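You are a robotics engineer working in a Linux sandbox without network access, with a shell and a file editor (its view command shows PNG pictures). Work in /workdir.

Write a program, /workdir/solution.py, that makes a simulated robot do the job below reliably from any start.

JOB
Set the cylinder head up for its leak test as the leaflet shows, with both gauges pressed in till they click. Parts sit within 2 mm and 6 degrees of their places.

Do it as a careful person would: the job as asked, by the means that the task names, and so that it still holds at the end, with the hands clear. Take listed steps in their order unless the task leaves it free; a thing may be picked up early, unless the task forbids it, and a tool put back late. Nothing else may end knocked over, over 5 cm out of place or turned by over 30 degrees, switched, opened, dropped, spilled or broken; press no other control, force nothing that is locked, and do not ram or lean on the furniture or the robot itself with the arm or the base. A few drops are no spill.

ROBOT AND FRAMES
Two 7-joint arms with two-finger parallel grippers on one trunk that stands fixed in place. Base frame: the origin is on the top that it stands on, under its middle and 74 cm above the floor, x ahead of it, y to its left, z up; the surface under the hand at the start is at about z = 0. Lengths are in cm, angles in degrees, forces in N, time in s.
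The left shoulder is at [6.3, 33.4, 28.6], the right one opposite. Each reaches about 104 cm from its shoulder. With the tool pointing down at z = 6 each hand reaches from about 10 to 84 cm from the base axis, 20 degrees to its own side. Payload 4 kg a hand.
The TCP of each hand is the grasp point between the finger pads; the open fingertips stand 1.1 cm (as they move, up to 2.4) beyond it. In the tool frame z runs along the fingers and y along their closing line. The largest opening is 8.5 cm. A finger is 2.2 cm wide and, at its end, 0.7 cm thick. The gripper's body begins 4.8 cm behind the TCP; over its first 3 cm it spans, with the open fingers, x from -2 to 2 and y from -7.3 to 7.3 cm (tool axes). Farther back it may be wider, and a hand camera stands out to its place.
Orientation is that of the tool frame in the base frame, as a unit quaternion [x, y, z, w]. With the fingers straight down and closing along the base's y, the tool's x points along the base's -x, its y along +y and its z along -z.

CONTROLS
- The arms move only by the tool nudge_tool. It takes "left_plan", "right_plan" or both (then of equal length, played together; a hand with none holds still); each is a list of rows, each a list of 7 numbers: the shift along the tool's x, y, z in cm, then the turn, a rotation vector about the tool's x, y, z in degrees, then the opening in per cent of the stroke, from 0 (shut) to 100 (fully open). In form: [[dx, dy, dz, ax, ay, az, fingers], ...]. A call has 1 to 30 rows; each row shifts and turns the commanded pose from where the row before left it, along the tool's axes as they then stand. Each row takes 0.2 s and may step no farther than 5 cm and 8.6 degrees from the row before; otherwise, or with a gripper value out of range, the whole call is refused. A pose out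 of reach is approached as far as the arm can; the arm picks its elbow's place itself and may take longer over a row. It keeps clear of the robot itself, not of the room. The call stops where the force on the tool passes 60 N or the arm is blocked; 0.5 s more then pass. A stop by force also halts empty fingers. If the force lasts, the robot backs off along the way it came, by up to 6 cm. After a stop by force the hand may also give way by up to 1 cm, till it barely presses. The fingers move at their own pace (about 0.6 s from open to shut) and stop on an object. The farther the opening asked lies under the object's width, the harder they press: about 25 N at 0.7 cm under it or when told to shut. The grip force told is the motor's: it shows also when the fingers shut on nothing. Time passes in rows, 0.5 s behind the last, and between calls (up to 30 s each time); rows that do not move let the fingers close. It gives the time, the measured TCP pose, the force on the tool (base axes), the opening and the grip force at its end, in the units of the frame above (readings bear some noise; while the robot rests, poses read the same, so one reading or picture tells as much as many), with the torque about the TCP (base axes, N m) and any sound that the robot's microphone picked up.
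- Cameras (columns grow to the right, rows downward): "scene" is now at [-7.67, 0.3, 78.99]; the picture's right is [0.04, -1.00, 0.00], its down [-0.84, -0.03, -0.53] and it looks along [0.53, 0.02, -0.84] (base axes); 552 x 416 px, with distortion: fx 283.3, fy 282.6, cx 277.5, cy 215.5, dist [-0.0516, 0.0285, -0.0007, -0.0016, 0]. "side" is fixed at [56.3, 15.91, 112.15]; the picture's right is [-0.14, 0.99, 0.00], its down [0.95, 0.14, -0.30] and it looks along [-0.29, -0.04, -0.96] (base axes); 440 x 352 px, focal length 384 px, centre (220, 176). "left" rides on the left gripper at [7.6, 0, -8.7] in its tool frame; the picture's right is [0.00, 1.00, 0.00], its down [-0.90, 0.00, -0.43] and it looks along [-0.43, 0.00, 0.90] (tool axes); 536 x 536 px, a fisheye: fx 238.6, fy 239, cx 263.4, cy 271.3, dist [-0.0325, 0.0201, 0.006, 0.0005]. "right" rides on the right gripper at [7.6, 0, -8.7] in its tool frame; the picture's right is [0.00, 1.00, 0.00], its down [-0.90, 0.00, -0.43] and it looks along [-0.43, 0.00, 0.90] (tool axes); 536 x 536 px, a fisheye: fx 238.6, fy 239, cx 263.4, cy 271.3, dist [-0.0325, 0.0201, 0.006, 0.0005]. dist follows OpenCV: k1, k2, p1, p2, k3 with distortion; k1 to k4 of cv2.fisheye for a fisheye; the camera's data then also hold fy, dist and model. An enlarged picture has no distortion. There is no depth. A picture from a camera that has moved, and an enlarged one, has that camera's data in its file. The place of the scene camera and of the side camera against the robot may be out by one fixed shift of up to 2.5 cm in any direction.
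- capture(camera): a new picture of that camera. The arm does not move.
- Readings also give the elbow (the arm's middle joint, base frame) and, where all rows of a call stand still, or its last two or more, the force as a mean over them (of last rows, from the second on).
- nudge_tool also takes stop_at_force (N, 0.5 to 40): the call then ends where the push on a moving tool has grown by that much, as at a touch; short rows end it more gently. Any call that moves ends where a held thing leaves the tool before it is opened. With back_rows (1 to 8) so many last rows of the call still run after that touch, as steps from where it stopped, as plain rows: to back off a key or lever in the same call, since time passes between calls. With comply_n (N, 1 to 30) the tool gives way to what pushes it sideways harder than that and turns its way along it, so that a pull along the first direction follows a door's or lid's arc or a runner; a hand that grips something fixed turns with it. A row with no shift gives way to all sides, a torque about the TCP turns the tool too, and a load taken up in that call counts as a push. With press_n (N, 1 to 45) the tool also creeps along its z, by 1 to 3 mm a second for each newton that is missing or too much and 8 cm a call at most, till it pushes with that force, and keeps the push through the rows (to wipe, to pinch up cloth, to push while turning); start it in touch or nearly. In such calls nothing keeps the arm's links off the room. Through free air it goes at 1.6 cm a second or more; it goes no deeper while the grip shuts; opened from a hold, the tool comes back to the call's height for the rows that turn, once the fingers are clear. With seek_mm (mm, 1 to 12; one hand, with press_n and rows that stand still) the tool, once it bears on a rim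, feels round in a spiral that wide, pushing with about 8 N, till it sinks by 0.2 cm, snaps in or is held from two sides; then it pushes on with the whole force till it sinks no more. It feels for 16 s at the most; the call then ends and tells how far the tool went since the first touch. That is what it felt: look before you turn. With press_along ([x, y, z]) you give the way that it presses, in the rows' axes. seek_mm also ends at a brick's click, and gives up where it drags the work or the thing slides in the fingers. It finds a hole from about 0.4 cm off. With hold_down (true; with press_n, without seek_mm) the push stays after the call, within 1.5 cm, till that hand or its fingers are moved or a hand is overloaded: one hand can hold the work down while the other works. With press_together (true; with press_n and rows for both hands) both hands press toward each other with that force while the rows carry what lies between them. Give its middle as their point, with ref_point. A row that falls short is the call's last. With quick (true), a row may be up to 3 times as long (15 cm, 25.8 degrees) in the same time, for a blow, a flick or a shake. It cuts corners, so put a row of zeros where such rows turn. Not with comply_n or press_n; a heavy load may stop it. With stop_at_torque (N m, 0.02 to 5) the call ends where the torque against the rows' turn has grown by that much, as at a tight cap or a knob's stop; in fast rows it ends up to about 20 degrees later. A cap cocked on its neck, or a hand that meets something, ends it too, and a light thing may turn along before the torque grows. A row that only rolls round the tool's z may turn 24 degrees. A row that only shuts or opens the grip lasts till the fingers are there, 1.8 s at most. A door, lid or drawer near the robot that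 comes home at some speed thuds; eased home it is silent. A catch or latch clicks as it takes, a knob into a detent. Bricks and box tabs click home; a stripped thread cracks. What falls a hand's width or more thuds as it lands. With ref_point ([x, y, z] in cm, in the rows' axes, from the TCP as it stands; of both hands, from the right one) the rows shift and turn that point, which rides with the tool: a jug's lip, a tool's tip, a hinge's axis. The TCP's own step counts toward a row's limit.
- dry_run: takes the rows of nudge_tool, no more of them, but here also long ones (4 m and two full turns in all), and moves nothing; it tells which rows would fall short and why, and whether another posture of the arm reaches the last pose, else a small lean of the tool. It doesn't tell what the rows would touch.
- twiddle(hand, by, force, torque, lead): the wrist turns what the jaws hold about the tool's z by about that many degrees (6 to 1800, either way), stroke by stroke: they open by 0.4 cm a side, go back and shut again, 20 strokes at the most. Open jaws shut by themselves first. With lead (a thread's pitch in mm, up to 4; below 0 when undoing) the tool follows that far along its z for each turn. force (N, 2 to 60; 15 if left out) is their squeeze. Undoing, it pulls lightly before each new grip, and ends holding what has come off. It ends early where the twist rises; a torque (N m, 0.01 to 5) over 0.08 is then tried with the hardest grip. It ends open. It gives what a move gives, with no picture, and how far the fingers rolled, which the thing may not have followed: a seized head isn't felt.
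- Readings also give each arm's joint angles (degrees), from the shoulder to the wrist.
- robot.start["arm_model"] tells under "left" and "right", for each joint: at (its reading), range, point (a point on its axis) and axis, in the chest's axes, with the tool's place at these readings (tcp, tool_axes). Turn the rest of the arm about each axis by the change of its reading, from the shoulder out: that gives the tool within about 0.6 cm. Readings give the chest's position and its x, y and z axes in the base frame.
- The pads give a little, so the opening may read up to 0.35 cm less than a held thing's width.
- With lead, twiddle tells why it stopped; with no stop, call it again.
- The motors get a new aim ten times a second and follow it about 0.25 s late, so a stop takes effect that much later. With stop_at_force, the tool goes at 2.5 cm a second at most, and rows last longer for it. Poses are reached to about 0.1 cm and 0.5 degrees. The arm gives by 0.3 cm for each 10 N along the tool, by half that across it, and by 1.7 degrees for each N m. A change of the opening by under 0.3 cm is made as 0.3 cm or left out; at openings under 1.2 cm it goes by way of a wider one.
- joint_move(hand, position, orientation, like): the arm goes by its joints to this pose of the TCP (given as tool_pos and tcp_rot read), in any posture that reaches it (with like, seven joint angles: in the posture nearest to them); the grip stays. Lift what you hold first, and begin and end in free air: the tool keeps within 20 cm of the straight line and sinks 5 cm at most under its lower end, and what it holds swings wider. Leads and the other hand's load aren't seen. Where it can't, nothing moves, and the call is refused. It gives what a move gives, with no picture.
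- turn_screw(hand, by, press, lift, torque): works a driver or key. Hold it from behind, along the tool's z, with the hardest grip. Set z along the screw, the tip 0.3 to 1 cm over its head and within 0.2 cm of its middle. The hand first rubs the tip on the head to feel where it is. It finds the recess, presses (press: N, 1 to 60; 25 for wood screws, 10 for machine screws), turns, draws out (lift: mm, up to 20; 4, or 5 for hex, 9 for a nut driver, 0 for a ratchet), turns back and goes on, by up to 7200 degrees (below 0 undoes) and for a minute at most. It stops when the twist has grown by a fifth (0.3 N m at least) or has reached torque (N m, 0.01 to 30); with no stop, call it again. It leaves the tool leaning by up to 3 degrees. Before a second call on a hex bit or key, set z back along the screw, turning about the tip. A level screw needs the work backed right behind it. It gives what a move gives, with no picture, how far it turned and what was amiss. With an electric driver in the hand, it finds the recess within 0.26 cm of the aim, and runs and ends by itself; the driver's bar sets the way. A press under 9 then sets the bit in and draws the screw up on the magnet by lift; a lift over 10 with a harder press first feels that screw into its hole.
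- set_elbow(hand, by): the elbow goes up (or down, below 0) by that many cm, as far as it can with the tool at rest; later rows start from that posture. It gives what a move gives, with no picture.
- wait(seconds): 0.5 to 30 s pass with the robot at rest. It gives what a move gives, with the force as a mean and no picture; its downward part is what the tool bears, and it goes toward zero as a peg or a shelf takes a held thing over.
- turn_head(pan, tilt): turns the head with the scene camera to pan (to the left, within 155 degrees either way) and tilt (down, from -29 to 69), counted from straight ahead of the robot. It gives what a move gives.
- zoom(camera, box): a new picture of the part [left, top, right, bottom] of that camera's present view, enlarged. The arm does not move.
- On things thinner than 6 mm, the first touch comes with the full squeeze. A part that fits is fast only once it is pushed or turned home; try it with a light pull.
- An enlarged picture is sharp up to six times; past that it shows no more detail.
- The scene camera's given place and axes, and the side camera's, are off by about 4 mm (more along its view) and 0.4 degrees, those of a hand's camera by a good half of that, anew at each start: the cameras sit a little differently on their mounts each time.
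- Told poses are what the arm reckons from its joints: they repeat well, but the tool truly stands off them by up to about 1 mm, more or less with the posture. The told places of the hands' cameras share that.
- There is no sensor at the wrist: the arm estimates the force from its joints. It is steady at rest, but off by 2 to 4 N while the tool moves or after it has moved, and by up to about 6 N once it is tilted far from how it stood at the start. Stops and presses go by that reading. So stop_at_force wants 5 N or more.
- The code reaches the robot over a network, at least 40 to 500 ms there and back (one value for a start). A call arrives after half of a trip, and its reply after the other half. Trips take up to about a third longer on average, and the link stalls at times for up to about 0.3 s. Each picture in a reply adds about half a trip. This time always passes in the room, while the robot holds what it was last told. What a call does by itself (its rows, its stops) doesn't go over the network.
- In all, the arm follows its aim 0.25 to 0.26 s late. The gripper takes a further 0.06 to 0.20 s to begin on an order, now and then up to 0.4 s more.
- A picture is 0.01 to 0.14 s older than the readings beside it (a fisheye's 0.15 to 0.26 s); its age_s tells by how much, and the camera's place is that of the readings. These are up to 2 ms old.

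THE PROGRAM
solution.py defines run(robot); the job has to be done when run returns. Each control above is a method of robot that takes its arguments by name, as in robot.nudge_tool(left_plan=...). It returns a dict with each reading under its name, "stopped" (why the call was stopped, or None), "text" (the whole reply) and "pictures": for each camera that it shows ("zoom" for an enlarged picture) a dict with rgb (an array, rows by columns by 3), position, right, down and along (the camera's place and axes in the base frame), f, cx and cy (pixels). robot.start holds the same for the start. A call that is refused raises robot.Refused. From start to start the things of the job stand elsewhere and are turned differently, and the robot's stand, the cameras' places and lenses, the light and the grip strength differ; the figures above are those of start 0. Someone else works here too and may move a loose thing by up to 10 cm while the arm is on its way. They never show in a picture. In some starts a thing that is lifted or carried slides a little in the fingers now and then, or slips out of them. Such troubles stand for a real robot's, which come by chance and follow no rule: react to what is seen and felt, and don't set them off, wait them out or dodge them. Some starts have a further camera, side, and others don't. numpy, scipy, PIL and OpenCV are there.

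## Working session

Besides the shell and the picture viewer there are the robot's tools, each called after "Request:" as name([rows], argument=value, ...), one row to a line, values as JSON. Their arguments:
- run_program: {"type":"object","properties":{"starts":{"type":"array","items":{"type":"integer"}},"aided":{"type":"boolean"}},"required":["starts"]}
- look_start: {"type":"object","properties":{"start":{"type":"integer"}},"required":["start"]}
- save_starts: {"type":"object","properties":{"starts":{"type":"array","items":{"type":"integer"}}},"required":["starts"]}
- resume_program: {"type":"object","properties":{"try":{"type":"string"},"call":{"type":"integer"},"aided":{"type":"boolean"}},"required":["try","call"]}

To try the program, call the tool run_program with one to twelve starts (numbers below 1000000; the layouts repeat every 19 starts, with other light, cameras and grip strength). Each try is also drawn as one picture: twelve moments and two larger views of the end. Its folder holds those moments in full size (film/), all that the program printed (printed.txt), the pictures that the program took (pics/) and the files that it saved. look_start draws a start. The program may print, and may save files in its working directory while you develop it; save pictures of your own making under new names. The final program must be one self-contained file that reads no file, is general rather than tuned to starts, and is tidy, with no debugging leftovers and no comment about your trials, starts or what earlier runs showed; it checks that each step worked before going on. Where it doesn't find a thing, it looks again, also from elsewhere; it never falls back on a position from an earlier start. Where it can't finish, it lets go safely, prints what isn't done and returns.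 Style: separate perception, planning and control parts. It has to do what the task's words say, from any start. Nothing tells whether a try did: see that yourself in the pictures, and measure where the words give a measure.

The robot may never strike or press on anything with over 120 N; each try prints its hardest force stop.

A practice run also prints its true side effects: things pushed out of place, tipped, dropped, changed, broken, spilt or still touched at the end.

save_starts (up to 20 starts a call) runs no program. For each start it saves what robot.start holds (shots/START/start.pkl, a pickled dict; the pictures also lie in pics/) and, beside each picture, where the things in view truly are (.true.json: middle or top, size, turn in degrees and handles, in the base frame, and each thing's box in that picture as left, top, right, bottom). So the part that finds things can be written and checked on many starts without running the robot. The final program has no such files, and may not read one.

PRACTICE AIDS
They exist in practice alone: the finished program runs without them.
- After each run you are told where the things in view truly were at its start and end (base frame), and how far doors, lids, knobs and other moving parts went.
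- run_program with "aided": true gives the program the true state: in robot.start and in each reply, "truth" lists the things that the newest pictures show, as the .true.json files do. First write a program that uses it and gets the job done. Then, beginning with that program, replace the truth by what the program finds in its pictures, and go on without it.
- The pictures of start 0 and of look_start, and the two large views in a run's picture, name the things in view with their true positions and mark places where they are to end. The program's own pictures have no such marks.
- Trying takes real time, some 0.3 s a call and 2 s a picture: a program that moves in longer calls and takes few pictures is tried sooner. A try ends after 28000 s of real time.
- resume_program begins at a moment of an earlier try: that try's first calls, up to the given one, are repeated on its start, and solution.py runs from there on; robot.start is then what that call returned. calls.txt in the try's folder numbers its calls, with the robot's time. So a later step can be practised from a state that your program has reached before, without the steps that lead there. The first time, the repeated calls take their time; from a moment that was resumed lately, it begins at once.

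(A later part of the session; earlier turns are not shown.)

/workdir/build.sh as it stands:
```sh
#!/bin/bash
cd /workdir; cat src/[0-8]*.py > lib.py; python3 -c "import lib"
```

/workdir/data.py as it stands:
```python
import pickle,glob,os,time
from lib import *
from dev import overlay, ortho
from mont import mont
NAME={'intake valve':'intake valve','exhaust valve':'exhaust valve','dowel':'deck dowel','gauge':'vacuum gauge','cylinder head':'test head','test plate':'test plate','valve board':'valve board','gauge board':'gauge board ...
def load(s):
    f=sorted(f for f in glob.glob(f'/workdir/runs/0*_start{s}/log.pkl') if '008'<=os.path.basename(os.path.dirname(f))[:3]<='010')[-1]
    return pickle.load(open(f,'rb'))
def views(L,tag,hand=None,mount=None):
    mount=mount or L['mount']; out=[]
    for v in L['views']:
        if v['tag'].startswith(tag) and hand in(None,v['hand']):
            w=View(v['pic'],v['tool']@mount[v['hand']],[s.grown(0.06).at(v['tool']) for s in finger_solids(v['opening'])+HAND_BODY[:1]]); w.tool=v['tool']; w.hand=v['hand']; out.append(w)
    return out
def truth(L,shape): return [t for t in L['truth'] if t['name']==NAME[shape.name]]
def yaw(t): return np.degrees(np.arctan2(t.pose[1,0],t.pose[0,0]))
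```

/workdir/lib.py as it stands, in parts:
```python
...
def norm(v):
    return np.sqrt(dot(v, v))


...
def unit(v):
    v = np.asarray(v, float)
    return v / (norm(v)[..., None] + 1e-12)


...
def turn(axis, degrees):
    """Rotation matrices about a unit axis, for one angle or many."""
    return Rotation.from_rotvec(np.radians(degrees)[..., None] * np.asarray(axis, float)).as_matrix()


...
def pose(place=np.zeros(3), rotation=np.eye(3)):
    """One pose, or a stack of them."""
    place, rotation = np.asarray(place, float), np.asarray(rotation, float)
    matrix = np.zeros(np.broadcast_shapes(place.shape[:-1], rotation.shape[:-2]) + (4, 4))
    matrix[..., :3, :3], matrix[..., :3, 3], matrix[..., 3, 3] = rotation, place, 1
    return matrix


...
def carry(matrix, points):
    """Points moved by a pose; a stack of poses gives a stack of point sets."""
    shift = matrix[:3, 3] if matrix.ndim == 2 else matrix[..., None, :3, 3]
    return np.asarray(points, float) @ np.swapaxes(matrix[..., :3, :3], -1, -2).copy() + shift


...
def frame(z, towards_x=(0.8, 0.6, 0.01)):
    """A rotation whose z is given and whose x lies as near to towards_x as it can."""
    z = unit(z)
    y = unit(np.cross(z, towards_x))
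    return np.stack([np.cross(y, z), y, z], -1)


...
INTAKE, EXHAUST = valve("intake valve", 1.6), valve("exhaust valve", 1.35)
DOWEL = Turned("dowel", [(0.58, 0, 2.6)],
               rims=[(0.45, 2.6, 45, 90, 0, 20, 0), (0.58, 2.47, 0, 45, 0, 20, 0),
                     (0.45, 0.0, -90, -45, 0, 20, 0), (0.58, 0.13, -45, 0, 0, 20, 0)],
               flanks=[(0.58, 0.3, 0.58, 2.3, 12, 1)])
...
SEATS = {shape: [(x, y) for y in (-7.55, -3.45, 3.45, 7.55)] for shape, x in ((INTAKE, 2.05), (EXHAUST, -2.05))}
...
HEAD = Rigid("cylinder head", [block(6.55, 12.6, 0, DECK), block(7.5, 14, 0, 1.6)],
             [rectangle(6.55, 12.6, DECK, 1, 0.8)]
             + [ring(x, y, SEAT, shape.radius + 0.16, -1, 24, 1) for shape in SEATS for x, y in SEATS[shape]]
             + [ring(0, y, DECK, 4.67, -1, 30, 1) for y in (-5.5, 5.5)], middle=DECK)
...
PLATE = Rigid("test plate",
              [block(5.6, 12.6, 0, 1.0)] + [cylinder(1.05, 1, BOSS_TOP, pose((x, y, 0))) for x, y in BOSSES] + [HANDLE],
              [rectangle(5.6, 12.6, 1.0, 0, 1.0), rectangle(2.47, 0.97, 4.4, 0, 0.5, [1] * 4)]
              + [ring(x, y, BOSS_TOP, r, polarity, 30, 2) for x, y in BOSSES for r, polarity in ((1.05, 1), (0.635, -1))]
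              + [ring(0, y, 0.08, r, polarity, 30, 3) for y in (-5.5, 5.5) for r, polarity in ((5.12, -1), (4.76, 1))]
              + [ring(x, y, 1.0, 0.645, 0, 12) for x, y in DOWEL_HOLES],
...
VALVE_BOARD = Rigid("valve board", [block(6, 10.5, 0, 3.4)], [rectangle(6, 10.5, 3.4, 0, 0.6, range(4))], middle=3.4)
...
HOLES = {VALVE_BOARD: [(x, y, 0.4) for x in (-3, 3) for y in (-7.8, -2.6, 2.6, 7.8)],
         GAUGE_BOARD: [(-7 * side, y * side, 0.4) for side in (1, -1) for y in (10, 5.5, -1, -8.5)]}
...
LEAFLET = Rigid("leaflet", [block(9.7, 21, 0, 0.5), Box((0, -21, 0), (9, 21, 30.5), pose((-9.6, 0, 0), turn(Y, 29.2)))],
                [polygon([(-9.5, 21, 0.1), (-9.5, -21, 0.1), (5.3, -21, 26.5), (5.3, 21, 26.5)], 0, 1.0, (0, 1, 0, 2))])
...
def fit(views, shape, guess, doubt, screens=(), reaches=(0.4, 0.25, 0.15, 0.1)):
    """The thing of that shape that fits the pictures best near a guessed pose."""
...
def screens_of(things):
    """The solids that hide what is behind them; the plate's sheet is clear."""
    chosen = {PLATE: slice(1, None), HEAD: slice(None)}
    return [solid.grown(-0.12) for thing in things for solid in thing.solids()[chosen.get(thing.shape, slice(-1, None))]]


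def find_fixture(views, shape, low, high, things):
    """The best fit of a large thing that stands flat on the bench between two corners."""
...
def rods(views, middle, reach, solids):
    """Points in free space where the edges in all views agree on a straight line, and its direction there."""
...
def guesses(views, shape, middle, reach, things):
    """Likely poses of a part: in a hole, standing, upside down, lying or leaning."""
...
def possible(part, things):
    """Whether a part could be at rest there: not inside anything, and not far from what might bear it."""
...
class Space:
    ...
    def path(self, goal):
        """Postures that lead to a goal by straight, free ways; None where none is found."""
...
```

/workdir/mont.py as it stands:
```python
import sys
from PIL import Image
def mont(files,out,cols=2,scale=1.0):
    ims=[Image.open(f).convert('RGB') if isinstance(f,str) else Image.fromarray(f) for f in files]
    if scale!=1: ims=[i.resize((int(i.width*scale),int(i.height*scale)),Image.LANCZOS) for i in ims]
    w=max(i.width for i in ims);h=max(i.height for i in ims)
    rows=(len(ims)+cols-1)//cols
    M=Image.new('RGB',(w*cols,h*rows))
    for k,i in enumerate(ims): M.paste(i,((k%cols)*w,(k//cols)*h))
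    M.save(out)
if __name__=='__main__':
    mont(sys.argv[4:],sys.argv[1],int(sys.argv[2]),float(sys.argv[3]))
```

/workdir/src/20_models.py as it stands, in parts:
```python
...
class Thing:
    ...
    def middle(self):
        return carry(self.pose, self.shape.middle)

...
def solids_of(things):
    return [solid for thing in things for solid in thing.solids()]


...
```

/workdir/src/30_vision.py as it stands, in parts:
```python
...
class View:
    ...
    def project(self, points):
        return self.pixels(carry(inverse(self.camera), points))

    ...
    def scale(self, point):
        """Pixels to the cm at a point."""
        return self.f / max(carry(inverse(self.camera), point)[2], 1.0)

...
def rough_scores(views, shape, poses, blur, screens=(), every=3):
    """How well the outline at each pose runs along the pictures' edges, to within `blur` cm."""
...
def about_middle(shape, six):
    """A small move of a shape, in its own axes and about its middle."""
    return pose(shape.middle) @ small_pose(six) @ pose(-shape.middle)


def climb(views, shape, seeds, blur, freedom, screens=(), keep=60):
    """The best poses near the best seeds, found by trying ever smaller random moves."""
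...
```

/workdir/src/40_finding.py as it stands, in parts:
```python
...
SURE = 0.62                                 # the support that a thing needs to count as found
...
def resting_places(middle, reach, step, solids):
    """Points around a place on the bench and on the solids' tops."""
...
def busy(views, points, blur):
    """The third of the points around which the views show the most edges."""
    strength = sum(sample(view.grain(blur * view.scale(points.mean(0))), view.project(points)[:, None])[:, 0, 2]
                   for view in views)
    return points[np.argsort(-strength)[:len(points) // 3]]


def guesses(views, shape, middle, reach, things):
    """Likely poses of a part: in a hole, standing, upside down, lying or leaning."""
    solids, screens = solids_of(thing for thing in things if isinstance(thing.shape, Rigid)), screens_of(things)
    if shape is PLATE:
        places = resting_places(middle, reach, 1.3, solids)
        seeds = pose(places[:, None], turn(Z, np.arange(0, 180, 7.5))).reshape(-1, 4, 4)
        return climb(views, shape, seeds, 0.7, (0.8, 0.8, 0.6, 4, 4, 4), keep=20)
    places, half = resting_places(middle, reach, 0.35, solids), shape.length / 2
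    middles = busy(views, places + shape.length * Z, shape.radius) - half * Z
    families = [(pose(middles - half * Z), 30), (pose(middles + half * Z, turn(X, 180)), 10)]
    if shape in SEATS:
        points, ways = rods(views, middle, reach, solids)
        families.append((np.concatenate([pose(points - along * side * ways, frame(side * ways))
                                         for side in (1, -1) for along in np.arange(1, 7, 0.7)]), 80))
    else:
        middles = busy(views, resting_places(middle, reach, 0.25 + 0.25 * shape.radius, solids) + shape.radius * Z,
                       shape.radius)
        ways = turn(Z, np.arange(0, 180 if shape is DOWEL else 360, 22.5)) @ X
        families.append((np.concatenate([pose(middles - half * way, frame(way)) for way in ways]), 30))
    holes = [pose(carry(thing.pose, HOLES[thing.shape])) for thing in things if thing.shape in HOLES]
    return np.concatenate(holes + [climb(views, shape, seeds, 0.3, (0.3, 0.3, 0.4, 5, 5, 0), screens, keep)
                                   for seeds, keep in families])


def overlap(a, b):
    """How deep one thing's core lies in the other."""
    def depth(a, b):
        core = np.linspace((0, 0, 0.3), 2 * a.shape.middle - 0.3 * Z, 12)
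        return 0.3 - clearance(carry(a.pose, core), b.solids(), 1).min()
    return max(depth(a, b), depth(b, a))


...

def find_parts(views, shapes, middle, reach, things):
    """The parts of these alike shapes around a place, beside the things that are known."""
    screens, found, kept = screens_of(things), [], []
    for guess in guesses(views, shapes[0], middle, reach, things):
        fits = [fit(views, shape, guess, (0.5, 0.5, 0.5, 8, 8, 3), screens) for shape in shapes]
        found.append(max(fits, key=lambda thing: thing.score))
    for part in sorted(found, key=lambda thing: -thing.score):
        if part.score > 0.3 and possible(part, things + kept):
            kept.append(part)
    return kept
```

```bash
cd /workdir; export OMP_NUM_THREADS=1; ./build.sh; (python3 tmp/t4.py v 0 1 2 3 4 5 6 7 8 9 > tmp/o1 &  python3 tmp/t4.py v 10 11 12 13 14 15 16 17 18 > tmp/o2; wait); cat tmp/o1 tmp/o2
```

```text
0 valve 0.81 [ 0.03 -0.05] -0.0 t2 intak: 0.88 0.81 0.78 0.75 0.71 0.69 0.67 MISS[([26.7, 40.7, 0.9], 81)] false 0.54@[27, 41, 1]/81 t7 
1 valve 0.82 [-0.15 -0.13] 0.2 t2 intak: 0.91(0.24,0) 0.87 0.86 0.83 0.80 0.80 0.79 0.75(0.24,1) false  t8 
2 valve 0.80 [0.09 0.03] -0.0 t1 intak: 0.85 0.85(0.21,1) 0.84 0.84 0.82 0.78 0.78 0.75 false 0.40@[32, 30, 3]/70 0.37@[23, 45, 4]/71 t7 
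3 valve 0.80 [0.1  0.02] -0.1 t1 intak: 0.86 0.81 0.80 0.78 0.75 0.71KIND(0.11,4) 0.69 0.64 false 0.53@[39, 21, 3]/58 t7 
4 valve 0.85 [ 0.11 -0.  ] -0.1 t1 intak: 0.87 0.86 0.82 0.80 0.76 0.75 0.75 0.64(0.25,2) false 0.32@[45, 10, 1]/75 t7 
5 valve 0.85 [ 0.12 -0.02] 0.0 t1 intak: 0.85 0.78 0.78 0.76 0.72 0.64 MISS[([26.2, 38.9, 0.8], 83), ([14.5, 22.3, 0.8], 83)] false 0.55@[15, 23, 1]/77 0.33@[28, 42, 2]/65 t7 
6 valve 0.85 [ 0.02 -0.05] -0.0 t1 intak: 0.92 0.86 0.84 0.79 0.76 0.75 0.73 MISS[([37.3, 49.3, 0.8], 83)] false  t7 
7 valve 0.82 [-0.12  0.04] 0.4 t1 intak: 0.84 0.82(0.32,2) 0.77 0.76 0.74(0.24,1) 0.73(0.23,1) 0.72(0.24,1) 0.66 false  t6 
8 valve 0.80 [0.04 0.01] 0.6 t1 intak: 0.84 0.80 0.79 0.76 0.75 0.75 0.74 0.74 false  t6 
9 valve 0.86 [-0.04 -0.05] -0.3 t1 intak: 0.87 0.82 0.76 0.76 0.74 0.72 0.71 MISS[([34.0, 40.6, 0.8], 83)] false 0.47@[29, 42, 2]/100 0.41@[32, 21, 2]/77 t7 
10 valve 0.83 [ 0.11 -0.05] 0.0 t3 intak: 0.89 0.84 0.78 0.75 0.73 0.72 0.62 MISS[([21.9, 35.5, 0.8], 83)] false 0.53@[45, 10, 2]/72 t7 
11 valve 0.82 [ 0.09 -0.09] -0.1 t2 intak: 0.88 0.86 0.82 0.80 0.79 0.79 0.76 0.74 false 0.47@[40, 21, 3]/62 t8 
12 valve 0.83 [ 0.   -0.08] -0.3 t2 intak: 0.84 0.84 0.83 0.76 0.74 0.67 0.56(0.18,3) MISS[([13.6, 31.8, 0.9], 81)] false 0.46@[41, 20, 1]/76 t8 
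13 valve 0.86 [-0.04 -0.12] -0.1 t2 intak: 0.91 0.89 0.81 0.80 0.80 0.75 0.75 0.66KIND(0.24,1) false 0.59@[45, 18, 2]/68 t7 
14 valve 0.85 [ 0.04 -0.05] 0.3 t1 intak: 0.87 0.84 0.82 0.79 0.79 0.76 0.68 0.68 false 0.48@[40, 18, 2]/89 0.41@[39, 13, 11]/30 t7 
15 valve 0.84 [-0.05 -0.17] -0.4 t1 intak: 0.86 0.85 0.80 0.79 0.79(0.20,0) 0.78 0.77 0.75 false 0.35@[52, 17, 1]/77 t7 
16 valve 0.80 [-0.08 -0.19] -0.5 t1 intak: 0.75 0.72(0.21,1) 0.71(0.23,1) 0.66(0.24,2) 0.64 0.63(0.25,0) 0.59 0.59(0.24,1) false  t6 
17 valve 0.85 [-0.07  0.03] -0.3 t1 intak: 0.83(0.20,2) 0.73(0.22,2) 0.68 0.66 0.66 0.63(0.21,1) 0.61 MISS[([24.2, 47.7, 0.8], 83)] false 0.33@[39, 22, 2]/75 t6 
18 valve 0.86 [-0.02 -0.17] -0.0 t1 intak: 0.88 0.75 0.75 0.74 0.68(0.22,1) MISS[([41.4, 39.7, 0.8], 83), ([40.8, 32.8, 3.4], 72), ([27.0, 24.7, 0.8], 83)] false  t6 
```

```bash
cd /workdir; export OMP_NUM_THREADS=1; python3 tmp/t4.py v 18; python3 -c "
from PIL import Image; print(Image.open('tmp/v.png').size)"
```

```text
18 valve 0.86 [-0.02 -0.17] -0.0 t2 intak: 0.88 0.75 0.75 0.74 0.68(0.22,1) MISS[([41.4, 39.7, 0.8], 83), ([40.8, 32.8, 3.4], 72), ([27.0, 24.7, 0.8], 83)] false  t6 
(1911, 1268)
```

View /workdir/tmp/v.png

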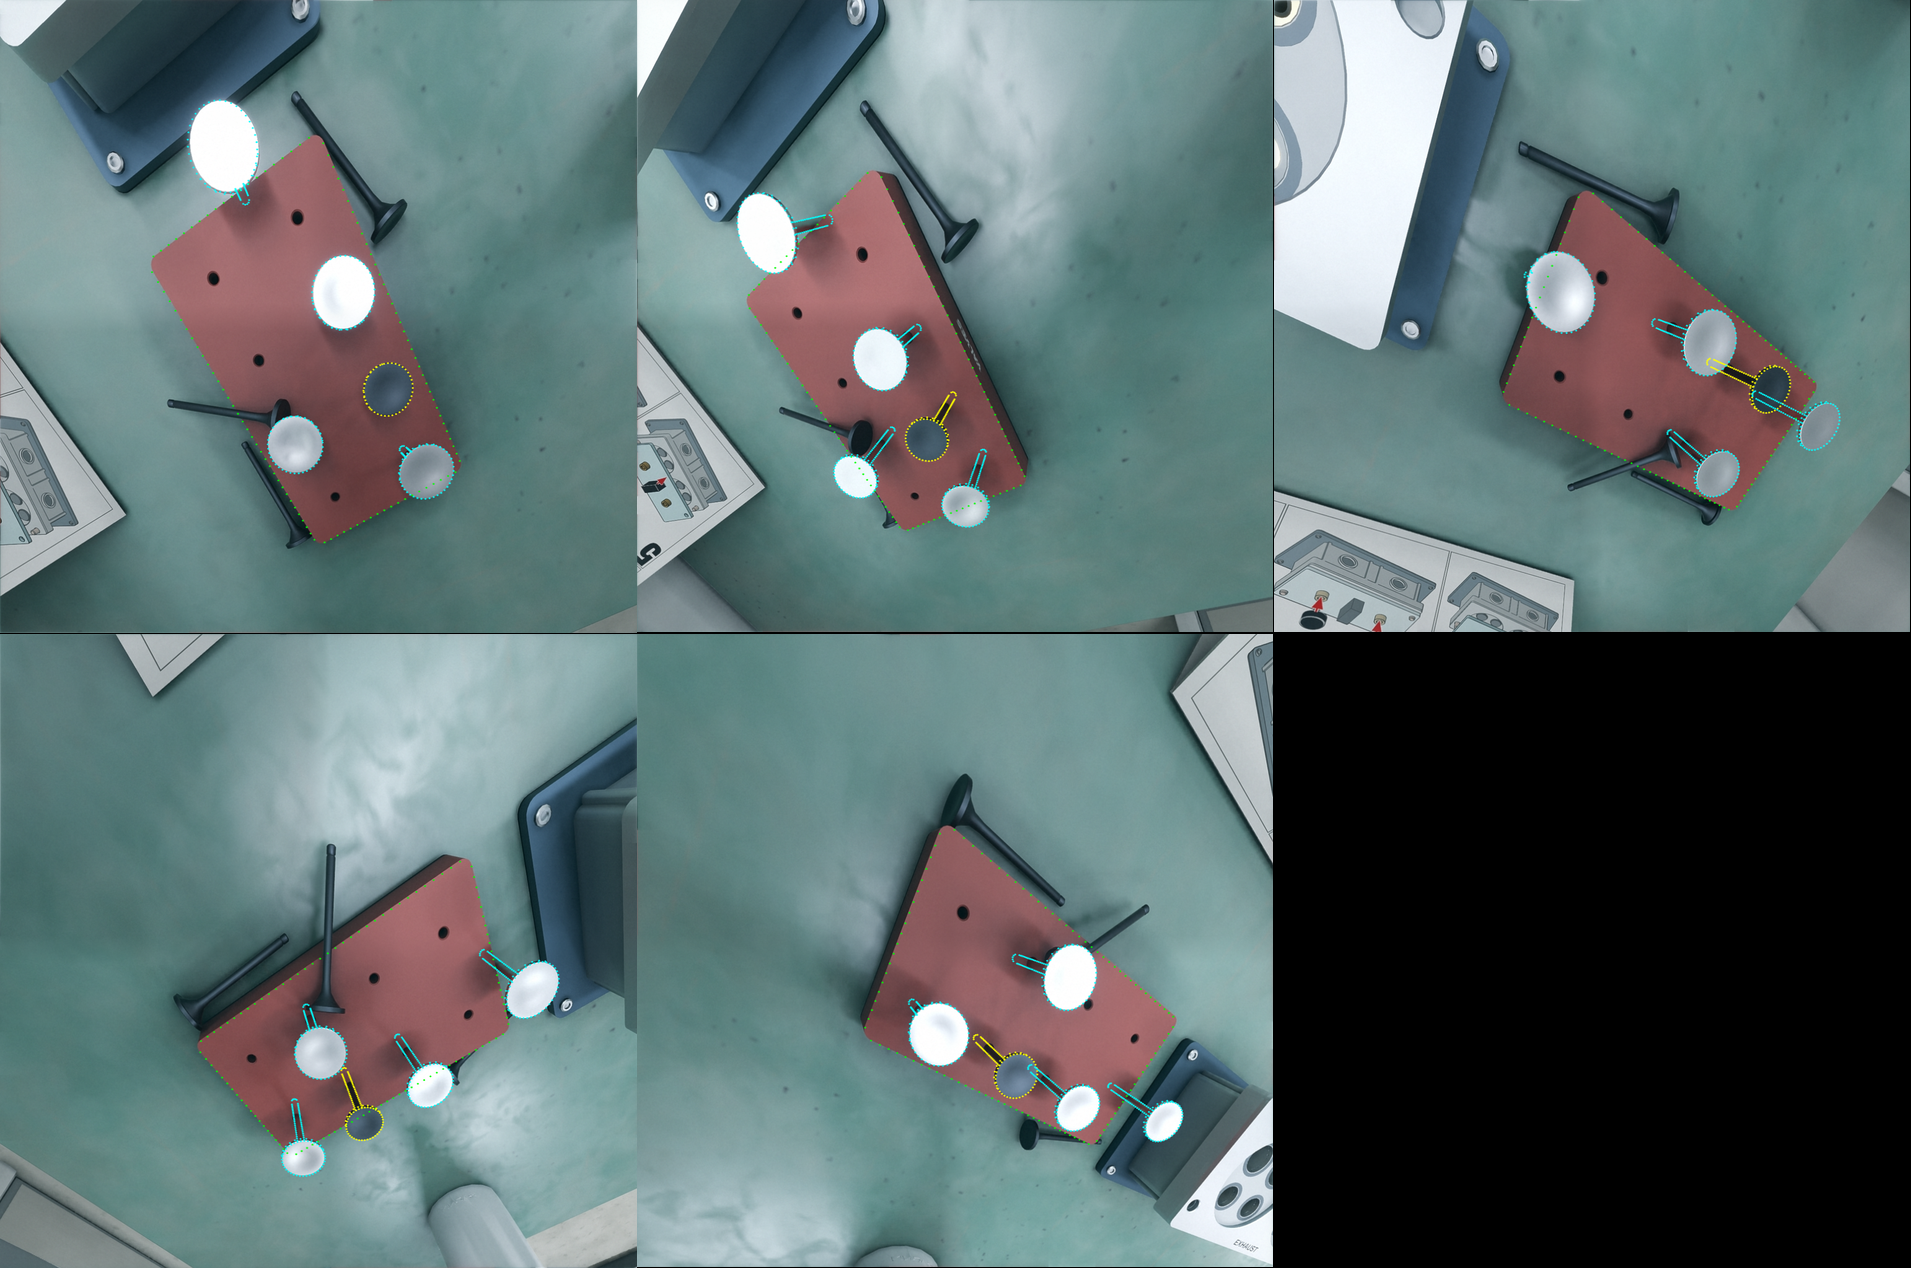

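```bash
cd /workdir; export OMP_NUM_THREADS=1; cat > tmp/t6.py <<'E'
import sys; sys.path.insert(0,'/workdir')
from data import *
s=int(sys.argv[1]); L=load(s); D=pickle.load(open(f'tmp/fix{s}.pkl','rb')); F=D['fix']
things=[Thing(HEAD,D['head']),Thing(LEAFLET,F['leaflet'])]
V=views(L,'valve',None,D['mount']); c=F['valve board'][:3,3]
things.append(find_fixture(V,VALVE_BOARD,c-4,c+4,things))
solids=solids_of(things); sc=screens_of(things)
pts,ways=rods(V,c,25,solids)
G=guesses(V,INTAKE,c,25,things); print(len(G))
for sh in(INTAKE,EXHAUST):
  for t in truth(L,sh):
    if t['tilt']<30: continue
    C=np.array(t['centre']); d=norm(pts-C); i=np.argsort(d)[:3]
    print(t,'rods',[(int(k),round(d[k],1),ways[k].round(2).tolist()) for k in i])
    d=norm(carry(G,INTAKE.middle[None])[:,0]-C); i=np.argsort(d)[:2]
    for k in i:
        fs=[fit(V,q,G[k],(0.5,.5,.5,8,8,3),sc) for q in (INTAKE,EXHAUST)]
        print('   guess',k,d[k].round(2),G[k][:3,2].round(2),'rough',rough_scores(V,INTAKE,G[k][None],.1,sc).round(2),[(round(f.score,2),round(norm(f.middle-C),2),possible(f,things)) for f in fs])
E
python3 tmp/t6.py 18; python3 tmp/t6.py 0; python3 tmp/t6.py 17
```

```text
44
{'name': 'exhaust valve', 'centre': [41.4, 39.7, 0.8], 'yaw': -180.0, 'tilt': 83} rods [(259, np.float64(0.4), [-0.06, 0.61, 0.79]), (216, np.float64(0.7), [-0.09, 0.58, 0.81]), (106, np.float64(1.2), [-0.03, 0.94, 0.33])]
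   guess 7 6.26 [0. 0. 1.] rough [-0.12] [(np.float64(0.05), np.float64(6.08), True), (np.float64(0.06), np.float64(6.25), True)]
   guess 6 6.8 [0. 0. 1.] rough [0.34] [(np.float64(0.74), np.float64(6.77), True), (np.float64(0.39), np.float64(6.81), True)]
{'name': 'exhaust valve', 'centre': [40.8, 32.8, 3.4], 'yaw': -144.0, 'tilt': 72} rods [(36, np.float64(0.5), [-0.75, 0.59, 0.3]), (33, np.float64(0.5), [-0.76, 0.59, 0.28]), (24, np.float64(0.6), [-0.75, 0.58, 0.32])]
   guess 20 1.62 [-0.78  0.62 -0.05] rough [0.46] [(np.float64(0.58), np.float64(1.54), np.False_), (np.float64(0.58), np.float64(1.54), np.False_)]
   guess 5 4.37 [0. 0. 1.] rough [-0.06] [(np.float64(0.07), np.float64(4.29), True), (np.float64(0.07), np.float64(4.38), True)]
{'name': 'exhaust valve', 'centre': [27.0, 24.7, 0.8], 'yaw': -168.0, 'tilt': 83} rods [(35, np.float64(0.3), [-0.25, 0.96, -0.11]), (30, np.float64(0.6), [-0.25, 0.96, -0.13]), (94, np.float64(0.7), [-0.25, 0.97, -0.09])]
   guess 38 0.38 [-0.22  0.97 -0.03] rough [0.36] [(np.float64(0.65), np.float64(0.26), np.False_), (np.float64(0.63), np.float64(0.21), True)]
   guess 32 1.53 [ 0.08 -0.93  0.36] rough [0.41] [(np.float64(0.4), np.float64(1.46), np.False_), (np.float64(0.45), np.float64(1.43), np.False_)]
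44
{'name': 'intake valve', 'centre': [26.7, 40.7, 0.9], 'yaw': -180.0, 'tilt': 81} rods [(61, np.float64(0.2), [-0.03, 1.0, 0.01]), (51, np.float64(0.6), [-0.05, 1.0, -0.01]), (67, np.float64(0.6), [-0.03, 1.0, 0.05])]
   guess 33 0.46 [0.01 0.98 0.19] rough [0.4] [(np.float64(0.51), np.float64(0.54), True), (np.float64(0.54), np.float64(0.5), True)]
   guess 20 0.77 [-0.03  0.95  0.3 ] rough [0.47] [(np.float64(0.55), np.float64(0.67), np.False_), (np.float64(0.57), np.float64(0.66), np.False_)]
{'name': 'intake valve', 'centre': [25.3, 32.0, 0.9], 'yaw': -135.0, 'tilt': 81} rods [(10, np.float64(0.2), [-0.58, 0.8, 0.11]), (21, np.float64(0.4), [-0.57, 0.81, 0.12]), (13, np.float64(0.4), [-0.58, 0.8, 0.13])]
   guess 24 0.07 [-0.6   0.79  0.14] rough [0.46] [(np.float64(0.69), np.float64(0.06), True), (np.float64(0.69), np.float64(0.04), True)]
   guess 25 0.49 [-0.57  0.78  0.26] rough [0.46] [(np.float64(0.68), np.float64(0.31), np.False_), (np.float64(0.65), np.float64(0.35), np.False_)]
{'name': 'intake valve', 'centre': [35.4, 21.7, 2.5], 'yaw': -110.0, 'tilt': 58} rods [(91, np.float64(0.4), [0.78, -0.36, -0.51]), (54, np.float64(0.4), [0.78, -0.36, -0.51]), (71, np.float64(0.7), [0.79, -0.35, -0.5])]
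   guess 21 0.23 [-0.78  0.35  0.51] rough [0.47] [(np.float64(0.75), np.float64(0.12), True), (np.float64(0.53), np.float64(0.17), True)]
   guess 4 5.27 [0. 0. 1.] rough [-0.06] [(np.float64(0.1), np.float64(5.27), True), (np.float64(0.14), np.float64(5.2), True)]
{'name': 'exhaust valve', 'centre': [42.5, 33.4, 0.8], 'yaw': 175.0, 'tilt': 83} rods [(65, np.float64(0.6), [0.0, 0.99, 0.12]), (5, np.float64(0.6), [0.05, 0.99, 0.15]), (38, np.float64(0.6), [0.06, 1.0, 0.02])]
   guess 41 0.14 [0.04 1.   0.05] rough [0.36] [(np.float64(0.6), np.float64(0.07), True), (np.float64(0.67), np.float64(0.03), True)]
   guess 5 7.09 [0. 0. 1.] rough [-0.05] [(np.float64(0.07), np.float64(7.05), True), (np.float64(0.04), np.float64(7.11), True)]
44
{'name': 'intake valve', 'centre': [30.0, 22.9, 0.9], 'yaw': 150.0, 'tilt': 81} rods [(945, np.float64(0.4), [0.17, 0.4, 0.9]), (1890, np.float64(0.7), [-0.12, 0.26, 0.96]), (505, np.float64(0.9), [0.44, 0.65, -0.62])]
   guess 24 0.28 [0.48 0.87 0.09] rough [0.48] [(np.float64(0.73), np.float64(0.22), True), (np.float64(0.57), np.float64(0.28), True)]
   guess 30 4.0 [-0.38 -0.88 -0.27] rough [0.43] [(np.float64(0.62), np.float64(4.0), np.False_), (np.float64(0.61), np.float64(4.15), np.False_)]
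{'name': 'exhaust valve', 'centre': [24.2, 47.7, 0.8], 'yaw': -142.0, 'tilt': 83} rods [(3, np.float64(0.2), [-0.7, 0.71, 0.11]), (22, np.float64(0.2), [-0.69, 0.71, 0.12]), (4, np.float64(0.5), [-0.7, 0.7, 0.14])]
   guess 37 0.38 [-0.67  0.74 -0.12] rough [0.39] [(np.float64(0.45), np.float64(0.31), np.False_), (np.float64(0.51), np.float64(0.34), np.False_)]
   guess 21 0.46 [ 0.54 -0.83  0.17] rough [0.48] [(np.float64(0.56), np.float64(0.37), np.False_), (np.float64(0.54), np.float64(0.39), np.False_)]
{'name': 'exhaust valve', 'centre': [16.5, 26.3, 0.8], 'yaw': 11.0, 'tilt': 83} rods [(9, np.float64(0.2), [-0.19, 0.96, -0.2]), (11, np.float64(0.3), [-0.19, 0.97, -0.16]), (7, np.float64(0.5), [-0.19, 0.96, -0.18])]
   guess 33 0.06 [ 0.2  -0.97  0.11] rough [0.42] [(np.float64(0.52), np.float64(0.16), True), (np.float64(0.66), np.float64(0.13), True)]
   guess 38 2.58 [ 0.09 -0.92  0.39] rough [0.4] [(np.float64(0.42), np.float64(2.62), np.False_), (np.float64(0.44), np.float64(2.65), np.False_)]
```

```bash
cd /workdir; export OMP_NUM_THREADS=1; python3 - <<'E'
s=open('src/40_finding.py').read()
a=s.index('def guesses('); b=s.index('def overlap(')
s=s[:a]+'''def guesses(views, shape, middle, reach, things):
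    """Likely poses of a part: in a hole, standing, upside down, lying or leaning."""
    solids, screens = solids_of(thing for thing in things if isinstance(thing.shape, Rigid)), screens_of(things)
    if shape is PLATE:
        places = resting_places(middle, reach, 1.3, solids)
        seeds = pose(places[:, None], turn(Z, np.arange(0, 180, 7.5))).reshape(-1, 4, 4)
        return climb(views, shape, seeds, 0.7, (0.8, 0.8, 0.6, 4, 4, 4), keep=20)
    places, half, free = resting_places(middle, reach, 0.35, solids), shape.length / 2, (0.3, 0.3, 0.4, 5, 5, 0)
    middles = busy(views, places + shape.length * Z, shape.radius) - half * Z
    families = [(pose(middles - half * Z), free, 30), (pose(middles + half * Z, turn(X, 180)), free, 10)]
    rise, height = (0.13, 0.85) if shape in SEATS else (0.0, shape.radius)
    middles = busy(views, places + height * Z, min(height, 0.4) if shape in SEATS else height)
    ways = unit(turn(Z, np.arange(0, 180 if shape is DOWEL else 360, 12 if shape in SEATS else 22.5)) @ X + rise * Z)
    families.append((np.concatenate([pose(middles - half * way, frame(way, Z)) for way in ways]), (0, .3, .4, 5, 0, 0), 40))
    if shape in SEATS:
        points, ways = rods(views, middle, reach, solids)
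        steep = (np.abs(ways[:, 2]) > 0.25) | (points[:, 2] > 1.6)
        families.append((np.concatenate([pose(points - along * side * ways, frame(side * ways))[steep]
                                         for side in (1, -1) for along in np.arange(1, 7, 0.7)]), free, 60))
    holes = [pose(carry(thing.pose, HOLES[thing.shape])) for thing in things if thing.shape in HOLES]
    return np.concatenate(holes + [climb(views, shape, seeds, 0.3, freedom, screens, keep)
                                   for seeds, freedom, keep in families])


'''+s[b:]
a=s.index('def find_parts(')
s=s[:a]+'''def refit(views, shapes, guess, things, tries=8):
    """The likeliest part of these alike shapes near a guessed pose; None where it could not be there."""
    screens, random = screens_of(things), np.random.default_rng(0)
    doubt, best = np.array([0.4, 0.4, 0.4, 5, 5, 3]), None
    for attempt in range(tries):
        start = guess if attempt < len(shapes) else best.pose @ about_middle(best.shape, 0.7 * doubt * random.normal(size=6))
        part = fit(views, shapes[attempt % len(shapes)], start, doubt, screens)
        if not possible(part, things):
            part.score -= 0.25
        if best is None or part.score > best.score:
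            best = part
        if attempt >= len(shapes) - 1 and not 0.25 < best.score < 0.8:
            break
    return best


def find_parts(views, shapes, middle, reach, things):
    """The parts of these alike shapes around a place, beside the things that are known."""
    poses, kept = guesses(views, shapes[0], middle, reach, things), []
    first = [refit(views, shapes, guess, things, len(shapes)) for guess in poses]
    for part in sorted(first, key=lambda thing: -thing.score):
        if part.score > 0.2 and all(overlap(part, thing) < 0.4 for thing in kept if thing.score > SURE):
            kept.append(refit(views, shapes, part.pose, things + [thing for thing in kept if thing.score > SURE], 12))
    found = []
    for part in sorted(kept, key=lambda thing: -thing.score):
        if part.score > 0.3 and possible(part, things + found):
            found.append(part)
    return found
'''
open('src/40_finding.py','w').write(s)
E
./build.sh; (python3 tmp/t4.py v 0 1 2 3 4 5 6 7 8 9 > tmp/o1 &  python3 tmp/t4.py v 10 11 12 13 14 15 16 17 18 > tmp/o2; wait); cat tmp/o1 tmp/o2
```

```text
0 valve 0.81 [ 0.03 -0.05] -0.0 t2 intak: 0.88 0.81 0.79 0.78 0.75 0.73 0.70 MISS[([42.5, 33.4, 0.8], 83)] false  t17 
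1 valve 0.82 [-0.15 -0.13] 0.2 t2 intak: 0.91(0.24,0) 0.85 0.85 0.84 0.81 0.80 0.80 0.79(0.24,1) false  t16 
2 valve 0.80 [0.09 0.03] -0.0 t1 intak: 0.85 0.85 0.85 0.84 0.82 0.80 0.79 0.72 false 0.58@[23, 46, 1]/78 0.36@[31, 24, 1]/76 t17 
3 valve 0.80 [0.1  0.02] -0.1 t1 intak: 0.86 0.82 0.81 0.81 0.80 0.80 0.73 0.64 false 0.69@[40, 21, 2]/70 0.61@[39, 21, 3]/62 t20 
4 valve 0.85 [ 0.11 -0.  ] -0.1 t1 intak: 0.88 0.86 0.82 0.81 0.79 0.76 0.75 0.69 false 0.40@[25, 14, 1]/78 t18 
5 valve 0.85 [ 0.12 -0.02] 0.0 t1 intak: 0.85 0.84 0.78 0.77 0.74 0.73 0.64 MISS[([14.5, 22.3, 0.8], 83)] false  t19 
6 valve 0.85 [ 0.02 -0.05] -0.0 t1 intak: 0.92 0.86 0.84 0.82 0.78 0.77 0.74 MISS[([37.3, 49.3, 0.8], 83)] false 0.39@[35, 41, 1]/82 t20 
7 valve 0.82 [-0.12  0.04] 0.4 t2 intak: 0.84 0.83(0.32,0) 0.79 0.77 0.75(0.22,1) 0.73(0.22,0) 0.73(0.24,1) 0.73 false 0.53@[24, 19, 2]/69 0.52@[34, 38, 1]/85 t29 
8 valve 0.80 [0.04 0.01] 0.6 t1 intak: 0.83 0.82 0.80 0.78 0.78 0.77 0.76 0.74 false 0.31@[30, 14, 3]/76 t23 
9 valve 0.86 [-0.04 -0.05] -0.3 t2 intak: 0.89 0.84 0.78 0.78(0.22,1) 0.76 0.76 0.75 MISS[([34.0, 40.6, 0.8], 83)] false 0.54@[29, 41, 0]/82 0.50@[33, 17, 1]/78 t25 
10 valve 0.83 [ 0.11 -0.05] 0.0 t2 intak: 0.89 0.84 0.80 0.75 0.74 0.74 0.62 MISS[([36.7, 28.8, 2.5], 59)] false 0.47@[44, 10, 3]/45 t20 
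11 valve 0.82 [ 0.09 -0.09] -0.1 t1 intak: 0.87 0.85 0.83 0.81 0.81 0.78 0.77 0.77KIND(0.45,2) false 0.62@[41, 20, 2]/60 t21 
12 valve 0.83 [ 0.   -0.08] -0.3 t1 intak: 0.84 0.84 0.83 0.79 0.79 0.78 0.78 MISS[([13.6, 31.8, 0.9], 81)] false 0.53@[41, 20, 2]/65 t18 
13 valve 0.86 [-0.04 -0.12] -0.1 t1 intak: 0.92 0.89 0.83 0.82 0.81 0.79 0.77 0.75 false 0.52@[45, 18, 2]/63 t16 
14 valve 0.85 [ 0.04 -0.05] 0.3 t1 intak: 0.86 0.84 0.82 0.81 0.79 0.75 0.75 0.70 false 0.38@[40, 18, 1]/83 0.34@[28, 24, 1]/82 t17 
15 valve 0.84 [-0.05 -0.17] -0.4 t1 intak: 0.85 0.85 0.81 0.81 0.80(0.20,0) 0.80 0.78 0.76 false  t20 
16 valve 0.80 [-0.08 -0.19] -0.5 t1 intak: 0.78 0.73(0.24,0) 0.72 0.68(0.24,2) 0.67 0.66(0.29,1) 0.65(0.25,1) 0.63 false 0.54@[42, 26, 2]/82 t20 
17 valve 0.85 [-0.07  0.03] -0.3 t1 intak: 0.82(0.20,2) 0.74(0.20,1) 0.70 0.69 0.65 0.65 MISS[([24.2, 47.7, 0.8], 83), ([16.5, 26.3, 0.8], 83)] false 0.58@[40, 23, 2]/72 0.57@[40, 22, 1]/77 t28 
18 valve 0.86 [-0.02 -0.17] -0.0 t1 intak: 0.87 0.79(0.21,0) 0.78 0.76 0.75(0.27,1) 0.74 0.69(0.22,0) MISS[([40.8, 32.8, 3.4], 72)] false 0.43@[53, 29, 4]/119 t28 
```

```bash
cd /workdir; export OMP_NUM_THREADS=1; cat > tmp/t7.py <<'E'
import sys; sys.path.insert(0,'/workdir')
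from data import *
ims=[]
for s,C in ((0,[42.5,33.4,.8]),(0,[26.7,40.7,.9]),(6,[37.3,49.3,.8]),(9,[34,40.6,.8]),(10,[36.7,28.8,2.5]),(12,[13.6,31.8,.9]),(17,[24.2,47.7,.8]),(3,[40,21,2])):
    L=load(s); D=pickle.load(open(f'tmp/fix{s}.pkl','rb'))
    for v in views(L,'valve',None,D['mount']):
        c=v.project(np.array(C,float)); ims.append(cv2.getRectSubPix(v.picture['rgb'],(240,200),tuple(map(float,c))))
mont(ims,'tmp/a.png',5,1)
E
python3 tmp/t7.py
```

```text
(no output)
```

View /workdir/tmp/a.png

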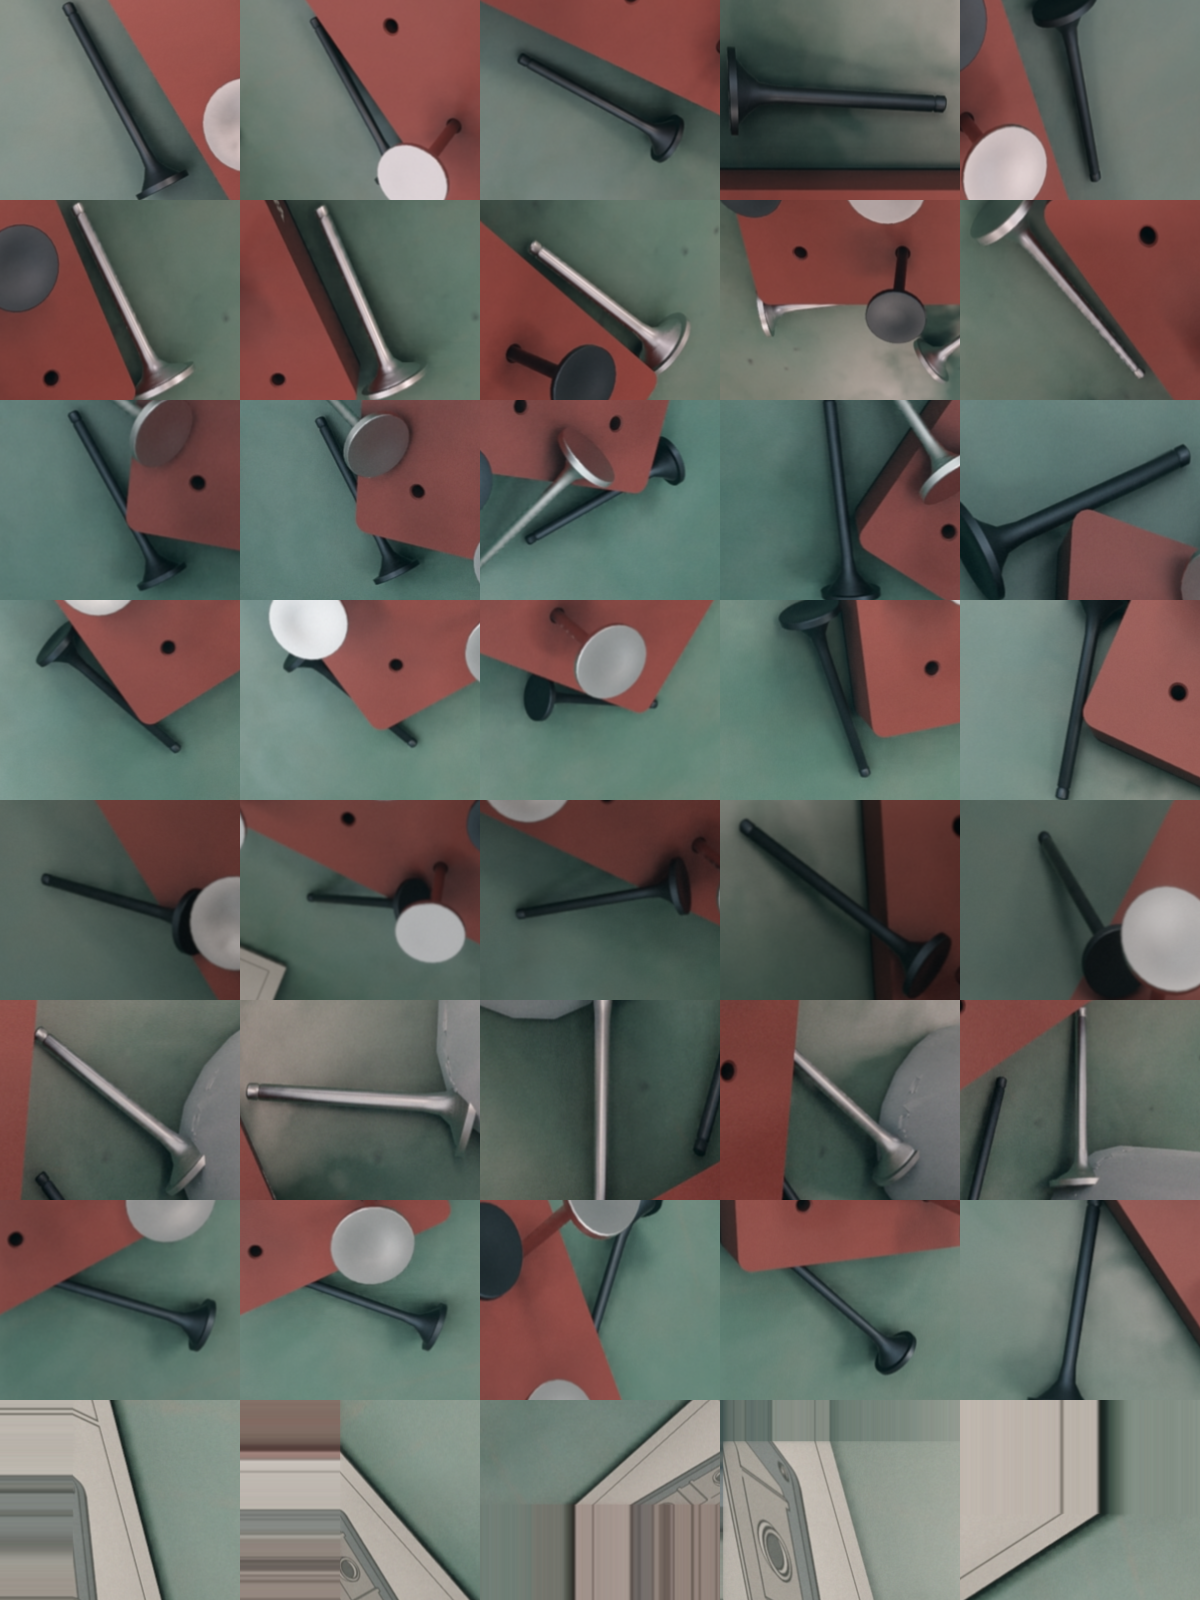

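```bash
cd /workdir; export OMP_NUM_THREADS=1; cat > tmp/t8.py <<'E'
import sys; sys.path.insert(0,'/workdir')
from data import *
def bars(v,width):
    k=4/width
    small=cv2.resize(v.picture['rgb'],None,fx=k,fy=k,interpolation=cv2.INTER_AREA)
    d=norm(np.log((small+np.float32(25))/(cv2.medianBlur(small,15)+np.float32(25))))
    d=cv2.medianBlur(d.astype(np.float32),3)
    return cv2.resize(cv2.GaussianBlur(d*d/(d*d+0.3**2),(0,0),1),v.rgb.shape[1::-1])
ims=[]
for s in (0,10,12,3):
    L=load(s); D=pickle.load(open(f'tmp/fix{s}.pkl','rb'))
    for v in views(L,'valve',None,D['mount'])[:4]:
        ims.append(np.repeat((255*bars(v,.53*v.scale(D['fix']['valve board'][:3,3])))[...,None],3,2).astype(np.uint8))
mont(ims,'tmp/a.png',4,.36)
E
python3 tmp/t8.py
```

```text
(no output)
```

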